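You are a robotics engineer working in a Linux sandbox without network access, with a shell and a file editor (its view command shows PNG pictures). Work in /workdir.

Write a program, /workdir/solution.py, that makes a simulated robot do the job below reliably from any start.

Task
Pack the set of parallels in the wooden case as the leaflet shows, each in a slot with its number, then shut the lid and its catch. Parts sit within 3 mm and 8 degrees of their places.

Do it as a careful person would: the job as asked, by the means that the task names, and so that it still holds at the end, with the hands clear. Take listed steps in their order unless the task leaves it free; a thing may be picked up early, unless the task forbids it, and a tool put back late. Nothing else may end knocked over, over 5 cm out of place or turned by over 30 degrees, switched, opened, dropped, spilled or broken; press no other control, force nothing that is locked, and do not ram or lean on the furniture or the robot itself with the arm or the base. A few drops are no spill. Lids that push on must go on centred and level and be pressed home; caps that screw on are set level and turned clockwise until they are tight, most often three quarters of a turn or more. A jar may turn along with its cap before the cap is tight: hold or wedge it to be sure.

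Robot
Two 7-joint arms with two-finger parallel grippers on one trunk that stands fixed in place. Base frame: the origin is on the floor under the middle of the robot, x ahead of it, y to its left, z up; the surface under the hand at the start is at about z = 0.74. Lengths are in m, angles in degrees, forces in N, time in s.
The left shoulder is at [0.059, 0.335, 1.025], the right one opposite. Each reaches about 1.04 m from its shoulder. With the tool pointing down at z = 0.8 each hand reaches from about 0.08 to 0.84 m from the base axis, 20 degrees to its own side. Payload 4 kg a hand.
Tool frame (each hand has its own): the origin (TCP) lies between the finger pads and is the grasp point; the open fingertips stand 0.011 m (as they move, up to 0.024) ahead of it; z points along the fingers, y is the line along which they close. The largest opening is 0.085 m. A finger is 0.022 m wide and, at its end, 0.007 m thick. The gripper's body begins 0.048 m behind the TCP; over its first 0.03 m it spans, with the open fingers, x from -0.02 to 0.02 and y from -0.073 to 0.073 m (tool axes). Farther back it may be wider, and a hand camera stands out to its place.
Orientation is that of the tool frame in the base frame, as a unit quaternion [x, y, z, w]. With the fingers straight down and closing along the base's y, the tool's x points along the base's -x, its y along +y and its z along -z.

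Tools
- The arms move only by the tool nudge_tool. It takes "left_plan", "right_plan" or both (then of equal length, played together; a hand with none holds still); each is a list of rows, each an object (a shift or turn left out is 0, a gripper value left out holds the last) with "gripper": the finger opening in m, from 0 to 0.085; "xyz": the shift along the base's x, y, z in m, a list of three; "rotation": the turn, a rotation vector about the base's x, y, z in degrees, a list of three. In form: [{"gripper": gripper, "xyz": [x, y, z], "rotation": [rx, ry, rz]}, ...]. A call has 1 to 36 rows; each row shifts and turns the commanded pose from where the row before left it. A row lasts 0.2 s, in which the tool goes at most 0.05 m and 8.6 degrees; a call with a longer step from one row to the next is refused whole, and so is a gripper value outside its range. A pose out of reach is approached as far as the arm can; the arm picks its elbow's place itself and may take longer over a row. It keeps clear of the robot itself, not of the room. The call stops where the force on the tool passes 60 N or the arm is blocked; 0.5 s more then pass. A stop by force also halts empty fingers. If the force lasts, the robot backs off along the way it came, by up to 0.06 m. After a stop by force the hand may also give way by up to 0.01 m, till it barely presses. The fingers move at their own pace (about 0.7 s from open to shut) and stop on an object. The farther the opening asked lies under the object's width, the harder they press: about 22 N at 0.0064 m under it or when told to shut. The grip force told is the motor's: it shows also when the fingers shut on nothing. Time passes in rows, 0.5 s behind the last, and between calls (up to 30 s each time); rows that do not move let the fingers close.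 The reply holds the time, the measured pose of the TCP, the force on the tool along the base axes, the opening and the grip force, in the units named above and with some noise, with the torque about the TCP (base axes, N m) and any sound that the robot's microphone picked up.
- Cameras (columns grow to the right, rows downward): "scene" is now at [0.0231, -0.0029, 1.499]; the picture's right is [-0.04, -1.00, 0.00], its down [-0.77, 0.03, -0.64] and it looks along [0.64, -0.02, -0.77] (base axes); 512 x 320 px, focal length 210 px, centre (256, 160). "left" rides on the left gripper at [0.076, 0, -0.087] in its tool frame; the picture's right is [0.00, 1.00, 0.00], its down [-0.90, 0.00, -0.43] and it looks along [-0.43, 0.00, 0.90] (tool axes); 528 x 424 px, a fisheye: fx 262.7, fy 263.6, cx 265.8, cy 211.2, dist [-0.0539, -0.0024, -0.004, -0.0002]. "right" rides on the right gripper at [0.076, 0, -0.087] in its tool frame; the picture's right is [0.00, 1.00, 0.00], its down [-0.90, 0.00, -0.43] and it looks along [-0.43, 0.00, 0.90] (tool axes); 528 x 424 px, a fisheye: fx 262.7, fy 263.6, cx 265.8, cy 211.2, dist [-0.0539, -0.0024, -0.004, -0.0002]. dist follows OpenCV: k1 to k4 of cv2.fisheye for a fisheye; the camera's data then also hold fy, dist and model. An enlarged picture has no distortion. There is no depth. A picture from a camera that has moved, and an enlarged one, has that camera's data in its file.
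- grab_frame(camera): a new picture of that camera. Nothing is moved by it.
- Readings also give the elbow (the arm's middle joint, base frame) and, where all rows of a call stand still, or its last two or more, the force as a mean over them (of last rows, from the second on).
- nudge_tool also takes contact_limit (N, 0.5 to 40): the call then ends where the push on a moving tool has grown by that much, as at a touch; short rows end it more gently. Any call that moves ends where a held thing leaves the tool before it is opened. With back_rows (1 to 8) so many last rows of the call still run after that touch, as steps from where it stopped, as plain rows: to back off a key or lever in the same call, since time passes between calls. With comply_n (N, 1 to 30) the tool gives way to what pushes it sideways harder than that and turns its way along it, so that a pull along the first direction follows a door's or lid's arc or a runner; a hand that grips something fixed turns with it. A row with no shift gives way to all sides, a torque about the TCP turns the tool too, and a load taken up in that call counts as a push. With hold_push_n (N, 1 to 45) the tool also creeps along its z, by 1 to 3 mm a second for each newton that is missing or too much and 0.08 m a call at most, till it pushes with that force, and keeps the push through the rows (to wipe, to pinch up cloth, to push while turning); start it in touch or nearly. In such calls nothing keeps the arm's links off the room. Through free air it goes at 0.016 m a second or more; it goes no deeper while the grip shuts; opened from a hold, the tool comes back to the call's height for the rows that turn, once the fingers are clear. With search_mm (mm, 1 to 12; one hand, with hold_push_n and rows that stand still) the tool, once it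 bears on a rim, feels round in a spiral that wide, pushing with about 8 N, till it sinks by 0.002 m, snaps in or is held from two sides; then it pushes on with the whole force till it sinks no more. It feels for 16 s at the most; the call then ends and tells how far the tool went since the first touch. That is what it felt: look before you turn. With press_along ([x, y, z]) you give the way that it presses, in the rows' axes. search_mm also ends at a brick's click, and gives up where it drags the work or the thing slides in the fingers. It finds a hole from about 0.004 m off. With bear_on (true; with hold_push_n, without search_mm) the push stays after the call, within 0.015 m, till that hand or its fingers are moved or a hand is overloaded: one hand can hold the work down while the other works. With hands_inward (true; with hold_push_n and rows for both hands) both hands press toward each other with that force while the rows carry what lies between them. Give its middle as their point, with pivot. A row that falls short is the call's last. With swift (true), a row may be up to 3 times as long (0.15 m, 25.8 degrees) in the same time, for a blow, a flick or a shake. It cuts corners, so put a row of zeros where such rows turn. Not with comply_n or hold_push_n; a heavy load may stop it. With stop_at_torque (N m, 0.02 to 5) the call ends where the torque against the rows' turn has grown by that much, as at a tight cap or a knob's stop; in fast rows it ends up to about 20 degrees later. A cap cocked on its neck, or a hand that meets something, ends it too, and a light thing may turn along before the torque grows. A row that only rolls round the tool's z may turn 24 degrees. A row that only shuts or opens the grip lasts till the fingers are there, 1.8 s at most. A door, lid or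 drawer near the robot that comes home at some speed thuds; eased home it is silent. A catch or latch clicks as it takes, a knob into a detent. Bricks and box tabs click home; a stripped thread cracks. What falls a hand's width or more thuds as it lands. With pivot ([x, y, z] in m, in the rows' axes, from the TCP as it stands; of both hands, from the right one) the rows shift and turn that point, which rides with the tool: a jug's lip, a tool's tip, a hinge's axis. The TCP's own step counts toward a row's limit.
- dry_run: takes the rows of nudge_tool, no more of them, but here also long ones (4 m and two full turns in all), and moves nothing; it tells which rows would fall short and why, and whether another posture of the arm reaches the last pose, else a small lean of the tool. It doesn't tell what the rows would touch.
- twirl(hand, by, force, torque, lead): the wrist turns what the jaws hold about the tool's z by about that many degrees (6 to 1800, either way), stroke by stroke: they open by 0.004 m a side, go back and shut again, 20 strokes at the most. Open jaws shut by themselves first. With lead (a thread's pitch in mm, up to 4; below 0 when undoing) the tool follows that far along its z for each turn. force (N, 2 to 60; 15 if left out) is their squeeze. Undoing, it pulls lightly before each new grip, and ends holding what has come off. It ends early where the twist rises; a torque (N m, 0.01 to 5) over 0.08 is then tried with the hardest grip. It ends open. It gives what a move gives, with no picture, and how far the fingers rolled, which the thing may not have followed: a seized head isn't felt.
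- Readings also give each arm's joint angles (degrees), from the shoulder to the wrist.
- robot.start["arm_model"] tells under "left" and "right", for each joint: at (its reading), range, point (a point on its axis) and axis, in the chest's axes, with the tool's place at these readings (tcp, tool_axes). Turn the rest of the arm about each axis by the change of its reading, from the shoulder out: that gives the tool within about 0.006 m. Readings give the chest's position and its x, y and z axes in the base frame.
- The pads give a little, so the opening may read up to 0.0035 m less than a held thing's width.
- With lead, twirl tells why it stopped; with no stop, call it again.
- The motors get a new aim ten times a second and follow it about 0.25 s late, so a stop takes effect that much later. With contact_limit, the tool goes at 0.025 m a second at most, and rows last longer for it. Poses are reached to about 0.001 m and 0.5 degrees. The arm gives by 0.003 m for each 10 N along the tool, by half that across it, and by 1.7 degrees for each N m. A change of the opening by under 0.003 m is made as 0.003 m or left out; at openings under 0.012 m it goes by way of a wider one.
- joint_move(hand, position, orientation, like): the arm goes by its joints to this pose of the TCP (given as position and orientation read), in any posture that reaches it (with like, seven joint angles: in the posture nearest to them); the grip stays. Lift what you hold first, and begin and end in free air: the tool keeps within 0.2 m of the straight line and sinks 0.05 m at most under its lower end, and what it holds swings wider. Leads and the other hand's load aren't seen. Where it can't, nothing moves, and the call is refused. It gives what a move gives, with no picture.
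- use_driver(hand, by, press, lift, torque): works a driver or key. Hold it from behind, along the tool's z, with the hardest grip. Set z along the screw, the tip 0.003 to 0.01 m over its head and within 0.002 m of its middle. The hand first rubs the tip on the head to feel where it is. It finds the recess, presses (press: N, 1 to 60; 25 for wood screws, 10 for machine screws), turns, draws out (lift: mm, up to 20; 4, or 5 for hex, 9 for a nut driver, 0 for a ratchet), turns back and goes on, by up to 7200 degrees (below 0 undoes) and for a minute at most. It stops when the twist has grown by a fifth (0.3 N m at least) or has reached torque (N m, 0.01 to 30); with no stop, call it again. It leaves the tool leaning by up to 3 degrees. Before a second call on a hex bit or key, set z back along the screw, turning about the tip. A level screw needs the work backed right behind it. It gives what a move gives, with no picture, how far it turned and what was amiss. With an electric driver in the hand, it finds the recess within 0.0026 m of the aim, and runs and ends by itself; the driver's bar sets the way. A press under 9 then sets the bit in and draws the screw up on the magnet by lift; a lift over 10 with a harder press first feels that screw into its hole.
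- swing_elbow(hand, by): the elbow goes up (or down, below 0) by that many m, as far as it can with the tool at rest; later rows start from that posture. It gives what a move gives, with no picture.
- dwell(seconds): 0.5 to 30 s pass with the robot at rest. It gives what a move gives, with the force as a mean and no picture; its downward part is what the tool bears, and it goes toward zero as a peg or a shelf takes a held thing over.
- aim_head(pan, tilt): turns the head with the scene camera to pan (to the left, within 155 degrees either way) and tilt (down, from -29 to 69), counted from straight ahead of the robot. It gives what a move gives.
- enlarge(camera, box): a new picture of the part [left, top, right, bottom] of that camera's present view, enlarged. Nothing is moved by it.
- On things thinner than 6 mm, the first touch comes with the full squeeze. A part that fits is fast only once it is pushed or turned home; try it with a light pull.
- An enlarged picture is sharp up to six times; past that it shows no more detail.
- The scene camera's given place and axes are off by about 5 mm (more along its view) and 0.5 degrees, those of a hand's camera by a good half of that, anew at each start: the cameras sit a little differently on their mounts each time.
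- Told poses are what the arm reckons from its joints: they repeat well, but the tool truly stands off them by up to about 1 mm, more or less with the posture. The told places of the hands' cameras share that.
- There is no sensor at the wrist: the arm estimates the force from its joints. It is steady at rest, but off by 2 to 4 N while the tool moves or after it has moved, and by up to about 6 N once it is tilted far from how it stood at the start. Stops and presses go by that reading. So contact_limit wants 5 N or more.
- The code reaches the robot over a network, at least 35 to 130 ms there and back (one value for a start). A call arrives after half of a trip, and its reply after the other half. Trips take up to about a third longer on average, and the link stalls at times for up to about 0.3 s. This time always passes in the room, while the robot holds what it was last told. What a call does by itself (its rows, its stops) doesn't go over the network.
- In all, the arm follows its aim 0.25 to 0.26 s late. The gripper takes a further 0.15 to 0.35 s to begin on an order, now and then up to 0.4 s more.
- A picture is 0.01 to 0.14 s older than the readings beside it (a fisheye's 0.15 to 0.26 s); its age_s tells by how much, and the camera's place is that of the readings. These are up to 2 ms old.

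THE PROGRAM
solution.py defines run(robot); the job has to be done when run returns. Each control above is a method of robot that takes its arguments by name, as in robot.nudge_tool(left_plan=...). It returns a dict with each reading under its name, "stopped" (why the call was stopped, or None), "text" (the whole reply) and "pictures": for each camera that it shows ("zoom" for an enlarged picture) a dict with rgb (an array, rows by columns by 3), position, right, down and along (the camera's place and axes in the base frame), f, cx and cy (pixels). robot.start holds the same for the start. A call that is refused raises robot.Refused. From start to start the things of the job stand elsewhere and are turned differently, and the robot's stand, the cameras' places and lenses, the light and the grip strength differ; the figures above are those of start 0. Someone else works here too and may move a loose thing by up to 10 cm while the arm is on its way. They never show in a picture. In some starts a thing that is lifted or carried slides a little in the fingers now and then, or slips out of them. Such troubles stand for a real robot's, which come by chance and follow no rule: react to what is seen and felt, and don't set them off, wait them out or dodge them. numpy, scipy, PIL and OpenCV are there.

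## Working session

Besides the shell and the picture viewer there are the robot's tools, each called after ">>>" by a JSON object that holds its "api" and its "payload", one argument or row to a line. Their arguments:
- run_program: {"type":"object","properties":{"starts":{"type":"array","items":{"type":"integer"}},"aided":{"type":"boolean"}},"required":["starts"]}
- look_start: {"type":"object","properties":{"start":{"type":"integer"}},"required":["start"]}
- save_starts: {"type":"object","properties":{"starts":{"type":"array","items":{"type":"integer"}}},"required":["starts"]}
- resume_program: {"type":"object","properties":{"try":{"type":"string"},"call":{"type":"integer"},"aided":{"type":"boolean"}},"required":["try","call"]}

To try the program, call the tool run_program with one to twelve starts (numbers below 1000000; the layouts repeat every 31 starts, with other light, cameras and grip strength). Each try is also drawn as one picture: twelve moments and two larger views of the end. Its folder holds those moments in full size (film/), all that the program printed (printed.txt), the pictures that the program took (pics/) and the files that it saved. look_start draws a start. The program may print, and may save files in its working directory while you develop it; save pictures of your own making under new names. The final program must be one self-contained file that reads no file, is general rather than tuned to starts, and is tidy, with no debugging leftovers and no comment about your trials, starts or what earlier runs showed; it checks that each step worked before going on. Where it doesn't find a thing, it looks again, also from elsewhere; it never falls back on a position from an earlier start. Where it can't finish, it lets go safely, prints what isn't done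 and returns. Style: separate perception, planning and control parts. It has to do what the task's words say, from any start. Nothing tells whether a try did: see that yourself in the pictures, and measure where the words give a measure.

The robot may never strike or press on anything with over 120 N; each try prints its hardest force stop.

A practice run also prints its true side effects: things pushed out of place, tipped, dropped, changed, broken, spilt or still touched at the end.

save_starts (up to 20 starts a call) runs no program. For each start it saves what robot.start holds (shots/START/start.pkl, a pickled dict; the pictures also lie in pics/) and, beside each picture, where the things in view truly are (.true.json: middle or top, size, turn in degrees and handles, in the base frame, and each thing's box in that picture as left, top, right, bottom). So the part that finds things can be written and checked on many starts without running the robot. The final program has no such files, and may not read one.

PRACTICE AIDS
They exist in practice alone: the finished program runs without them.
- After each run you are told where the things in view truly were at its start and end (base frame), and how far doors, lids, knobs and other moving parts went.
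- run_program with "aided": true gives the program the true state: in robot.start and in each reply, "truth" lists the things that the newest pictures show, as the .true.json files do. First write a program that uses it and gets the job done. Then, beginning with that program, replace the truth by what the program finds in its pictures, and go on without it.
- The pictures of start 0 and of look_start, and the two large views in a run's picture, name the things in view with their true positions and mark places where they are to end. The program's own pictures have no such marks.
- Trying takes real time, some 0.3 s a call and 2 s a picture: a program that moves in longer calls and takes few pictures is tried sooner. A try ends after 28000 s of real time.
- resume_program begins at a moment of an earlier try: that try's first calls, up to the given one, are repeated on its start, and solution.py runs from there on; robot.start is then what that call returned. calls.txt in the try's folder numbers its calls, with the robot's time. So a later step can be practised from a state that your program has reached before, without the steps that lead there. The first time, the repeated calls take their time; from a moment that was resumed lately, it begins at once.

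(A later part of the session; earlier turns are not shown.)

View /workdir/pics/a.png

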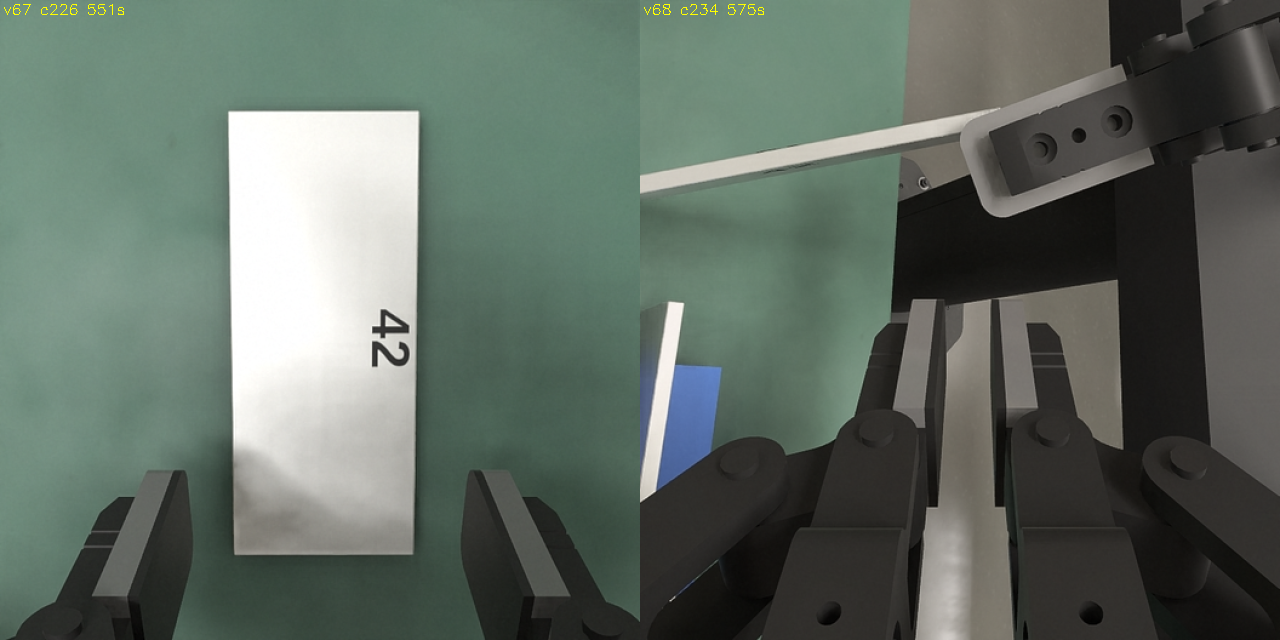

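```bash
cd /workdir && ls && wc -l src/*
```

```text
__pycache__
dev
final
new_src
old_src_016
old_src_019b
old_src_020
old_src_026
old_src_027b
old_src_033
old_src_036
old_src_038
pics
runs
shots
solution.py
src
start0
   270 src/00_head.py
   325 src/10_see.py
   463 src/12_see_parts.py
   292 src/20_plan.py
   551 src/22_plan_moves.py
   114 src/24_plan_case.py
   184 src/30_arm.py
   200 src/40_survey.py
   250 src/50_pack.py
   137 src/60_close.py
  2786 total
```

```bash
cd /workdir && cat src/50_pack.py
```

```text
class Packer(Scout):
    """Brings the parts into the case."""

    def grasp(self, arm, move, in_air=False):
        """Looks at a part closely, and takes it between the fingers; the way to draw it out."""
        bench, grip, kind = self.bench, move.grip, move.part.kind
        out = ways_out([move.start @ grip.tool], [LIFT])[0, 0]
        over = arm.reach.pose(move.start.shifted(out) @ grip.tool)
        arm.travel(over, self.boxes_for(arm), grip.opening, rest=2)
        view = arm.zoom(kind.box(move.start).grown(9 * MM).points())
        if in_air:
            giver = self.other(arm)
            screens, freedom = finger_boxes(giver.tool, giver.opening), leeway(1.5, 1.5, 1.5, 1.5, 1.5, 1.5)
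        else:
            bench.take(move.part)
            screens, freedom = bench.screens(), leeway(2, 1.5, 0.3, 0, 0.1, 1)
        frame, clear = fit_part([view], kind, move.start, freedom, screens)
        log('TAKE', kind.name, arm.hand, show(move.start.inverse() @ frame), round(clear, 2), 'cost', round(move.cost, 2), 'grip', show(grip.tool)[:3])
        if clear < 0.3:
            raise Lost(kind, move.start.p, 'is not where it was')
        if not in_air:
            frame.p[2] = move.start.p[2]
        tool = frame @ grip.tool
        reached = arm.steer([tool.shifted(2 * out / 3), tool], contact_limit=12, rest=1)
        held = grip.tool.inverse()
        held = held.shifted(((arm.tool.inverse() @ frame).p - held.p) * [1, 0, 1])
        if not (reached and arm.pinch(grip.width)):
            arm.release(grip.opening)
            arm.shift(out)
            raise Lost(kind, frame.p, 'did not come between the fingers')
        arm.load = Part(kind, held)
        return out

    def carry(self, arm, tool, rest=2):
        """Takes the tool with its load to a frame, low over the bench and away from its edges."""
        bench = self.bench
        hazard = partial(bench.hazard, scatter=30 * MM) if arm.load.kind.is_round else bench.hazard
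        arm.travel(arm.reach.pose(tool), bench.boxes(), rest=rest, hazard=hazard, gates=bench.gates())

    def hand_over(self, giver, move):
        """Holds a part out, and lets the other arm take it; returns that arm."""
        taker, onward = self.other(giver), move.onward
        self.carry(giver, move.goal @ move.grip.tool)
        start = giver.tool @ giver.load.frame @ move.goal.inverse() @ onward.start
        try:
            self.grasp(taker, replace(onward, start=start), in_air=True)
        except Lost as trouble:
            giver.follow([giver.aim])
            raise Trouble(trouble)
        giver.release(move.grip.opening)
        giver.shift(-40 * MM * giver.tool.R[:, 2])
        return self.use(taker)

    def measure_case(self, arm, points, screens=()):
        """Looks at the case around some points; the view, and whether the case was there."""
        bench, middle = self.bench, points.mean(axis=0)
        ahead = (2 * middle + arm.tool(CAMERA_PLACE)) / 3
        marks = ARROWS[np.argsort(np.linalg.norm((bench.case(ARROWS) - ahead)[:, :2], axis=1))[:9]]
        view = arm.zoom(np.vstack([points, bench.case(marks + 8 * MM * unit(marks - marks.mean(axis=0)))]))
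        case = refine_case(view, bench.case, middle, bench.screens() + list(screens))
        log('  case', show(case and bench.case.inverse() @ case))
        if case is not None:
            bench.place_case(case)
        return view, case is not None

    def watch(self, arm):
        """Measures the held part and the case under it; the part's frame in the tool's."""
        kind, frame = arm.load.kind, arm.tool @ arm.load.frame
        box = kind.box(frame).grown(2 * MM)
        view, found = self.measure_case(arm, box.grown(4 * MM).points(), [box])
        return arm.tool.inverse() @ fit_held(view, kind, frame), found

    def insert(self, arm, held, goal):
        """Lowers the held part into its seat, and tells whether it went all the way."""
        over, *rest = plan_insertion(arm.reach, arm.load.kind, goal, held)
        for tools, limit in (([over], 12), ([over], 12), (rest, 20)):
            free = arm.steer(tools, 0.02, rest=1, contact_limit=limit)
            log('  stage', free, show(held.inverse() @ tools[-1].inverse() @ arm.tool @ held), arm.read('wrist_force'))
            if not free:
                arm.shift(HOVER * UP)
                raise Trouble(f'the {arm.load.kind.name} met something over its place')
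        arm.shift(-13 * MM * UP, 0.02, rest=1, contact_limit=15)
        log('  seat', show(goal.inverse() @ arm.tool @ held), arm.read('wrist_force'))
        return goal.local(arm.tool(held.p))[2] < 2.6 * MM

    def hold_at_door(self, arm, seat):
        """Brings the held part near a seat and measures both; the seat's frame in the case's."""
        bench, kind, grip = self.bench, arm.load.kind, Grip(arm.load.frame.inverse(), arm.opening)
        for _ in range(3):
            cost, goal = placings(arm.reach, bench, arm.load, bench.case @ kind.seat(seat), [grip])[0]
            if np.isinf(cost):
                raise Trouble(f'the place of the {kind.name} is out of reach')
            place = bench.case.inverse() @ goal
            self.carry(arm, goal.shifted(door_shift(bench.case, goal)) @ grip.tool)
            held, found = self.watch(arm)
            if found:
                return place, held
            self.find_case_again(self.other(arm))
            self.use(arm)
        raise Trouble(f'the place of the {kind.name} could not be seen')

    def deliver(self, arm, seat):
        """Puts the held part into one of its seats.

        A block that has one end on the rim stands safely there, and is later taken anew.
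        """
        bench, kind, grip = self.bench, arm.load.kind, Grip(arm.load.frame.inverse(), arm.opening)
        place, held = self.hold_at_door(arm, seat)
        for _ in range(3):
            arm.steer([(bench.case @ place).shifted(HOVER * UP) @ held.inverse()], rest=2, contact_limit=12)
            held, _ = self.watch(arm)
            if self.insert(arm, held, bench.case @ place) or not kind.is_round:
                break
            arm.shift(10 * MM * UP)
        else:
            raise Trouble(f'the {kind.name} does not go into its place')
        self.let_go(arm, arm.tool.shifted(1.5 * MM * UP), seat, grip.opening)

    def let_go(self, arm, tool, seat, opening):
        """Leaves the held part in a seat, with the tool about at a frame, and looks whether it sits there."""
        bench, kind = self.bench, arm.load.kind
        part = Part(kind, bench.case @ kind.seat(seat), seat)
        lean = RELEASE_LEAN * (kind in map(PARALLELS.get, SIZES[1:])) * bench.case.R[:, 0]
        arm.steer([tool.turned(lean, part.frame(-kind.height * UP))])
        arm.release(opening)
        arm.shift(28 * MM * UP)
        bench.parts.append(part)
        self.inspect(arm, part)

    def inspect(self, arm, part):
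        """Makes sure, by a look from the side, that a packed part sits in its seat."""
        bench, kind, frame = self.bench, part.kind, None
        for sides in (90, -90), (45, -45, 135, -135):
            points = part.box().grown(6 * MM).points()
            eyes = eyes_around(part.frame.p, 0.15, [heading(part.frame.yaw + a * DEG) for a in sides])
            poses = vantages(arm.reach, arm.aim, points, eyes, arm.balls(), bench.boxes(), bench.lid_boxes())
            for pose in itertools.islice(poses, 1):
                arm.travel(pose, bench.boxes(), rest=2)
                view, found = self.measure_case(arm, points)
                frame = find_at_seat(view, kind, part.frame, bench.screens(without=part)) if found else None
                if frame is part.frame:
                    return
                if not found:
                    self.find_case_again(arm)
        bench.take(part)
        if frame is None:
            raise Lost(kind, part.frame.p, 'is not in its place')
        bench.parts.append(Part(kind, frame, astray=True))
        raise Trouble(f'the {kind.name} does not sit right in its place')

    def set_down(self, arm, goals):
        """Puts the held part on the bench, at the first of some frames that the arm reaches."""
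        bench, kind, grip = self.bench, arm.load.kind, Grip(arm.load.frame.inverse(), arm.opening)
        for goal in goals:
            cost, goal = placings(arm.reach, bench, arm.load, goal, [grip])[0]
            if np.isfinite(cost):
                self.carry(self.use(arm), goal.shifted(LIFT * UP) @ grip.tool, rest=0)
                arm.steer([goal.shifted(-MM * UP) @ grip.tool], rest=1, contact_limit=8)
                arm.release(grip.opening)
                arm.shift(LIFT * UP)
                if goal.R[2, 2] < 0.999:
                    raise Lost(kind, goal.p, 'was laid down')
                return bench.note(kind, goal)
        arm.shift((TABLE_Z - arm.tool.p[2]) * UP, 0.025, contact_limit=8)
        arm.release(grip.opening)
        arm.shift(LIFT * UP)
        raise Lost(kind, arm.tool.p, 'was laid down where it was')

    def empty_hands(self):
        """Stands what a hand holds on the bench, or else lays it there."""
        for arm in self.arms:
            if arm.load is not None:
                kind, held = arm.load.kind, arm.load.frame
                hanging = Frame(arm.tool.p, FINGERS_DOWN @ held.R)
                laid = [spot.shifted(5 * MM * UP) for frame in (on_its_side(kind, hanging), hanging)
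                        for spot in free_spots(self.bench, kind, frame)]
                self.set_down(arm, free_spots(self.bench, kind, Frame(arm.tool.p)) + laid)

    def shove(self, arm, nudge):
        """Shifts a part that no hand can take; it has to be looked for afterwards."""
        arm.travel(arm.reach.pose(nudge.tool.shifted(LIFT * UP)), self.bench.boxes(), 0.0, rest=1)
        self.bench.take(nudge.part)
        if nudge.on_top:
            arm.steer([nudge.tool.shifted(-3 * MM * UP)], contact_limit=5)
            arm.shift(nudge.shift, 0.03, hold_push_n=8, press_along=(-UP).tolist())
            arm.aim = arm.measured_pose()
        elif arm.steer([nudge.tool], rest=1, contact_limit=6):
            arm.shift(nudge.shift, 0.03, contact_limit=8)
        gone = arm.tool.p - nudge.tool.p
        log('PUSH', 'drag' if nudge.on_top else 'behind', (nudge.shift / MM).round(), 'tool z', nudge.tool.R[:, 2].round(2), 'went', (gone / MM).round(), arm.read('wrist_force'))
        arm.shift(LIFT * UP)
        raise Pushed(nudge.part.kind, nudge.part.box().frame.p + 0.8 * gone, 'had to be pushed')

    def move_one(self, kind):
        """Takes a loose part of a kind to its seat, or else to a better place on the bench."""
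        bench, moves = self.bench, plan_next(self.reaches, self.bench, kind)
        if not moves:
            part = bench.loose(kind)[-1]
            bench.take(part)
            raise Lost(kind, part.box().frame.p, 'is out of reach')
        busy = min(self.arms, key=lambda arm: level_distance(arm.aim, bench.case.p))
        move = max(moves, key=lambda move: move.reach is busy.reach)
        arm = self.arm_of(move.reach)
        move.part.tries += 1
        if isinstance(move, Nudge):
            return self.shove(arm, move)
        slide = slide_clear(bench, move.part)
        out = self.grasp(arm, move)
        if move.seat is not None and stands_in(move.part, move.goal):
            tool = nearest_like(move.part.kind, move.goal, move.start) @ arm.load.frame.inverse()
            return self.let_go(arm, tool, move.seat, move.grip.opening)
        if slide.any() and not arm.shift(slide, 0.025, contact_limit=10):
            arm.release(move.grip.opening)
            arm.shift(out)
            raise Lost(move.part.kind, arm.tool.p, 'is stuck under the lid')
        arm.way_out = out
        if move.onward is not None:
            self.deliver(self.hand_over(arm, move), move.onward.seat)
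        elif move.seat is not None:
            self.deliver(arm, move.seat)
        else:
            self.set_down(arm, [move.goal])

    def pack(self, kind):
        """Fills the seats of a kind, mending what goes wrong unless the same goes wrong too often."""
        bench, lost, troubles = self.bench, None, []
        while bench.free_seats(kind):
            self.check_time()
            texts = [str(trouble) for trouble in troubles]
            stuck = any(texts.count(str(trouble)) >= trouble.patience for trouble in troubles)
            if stuck and lost is None or len(troubles) > 15:
                raise Trouble(f'the {kind.name} could not be packed')
            try:
                self.empty_hands()
                last, lost = lost, None
                if last is not None:
                    self.search(last.kind, last.point)
                elif bench.loose(kind):
                    self.move_one(kind)
                else:
                    self.search(kind)
            except Missing:
                raise
            except Trouble as trouble:
                print(f'Trouble: {trouble}.')
                log('TROUBLE', trouble)
                troubles.append(trouble)
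                lost = trouble if isinstance(trouble, Lost) else None
```

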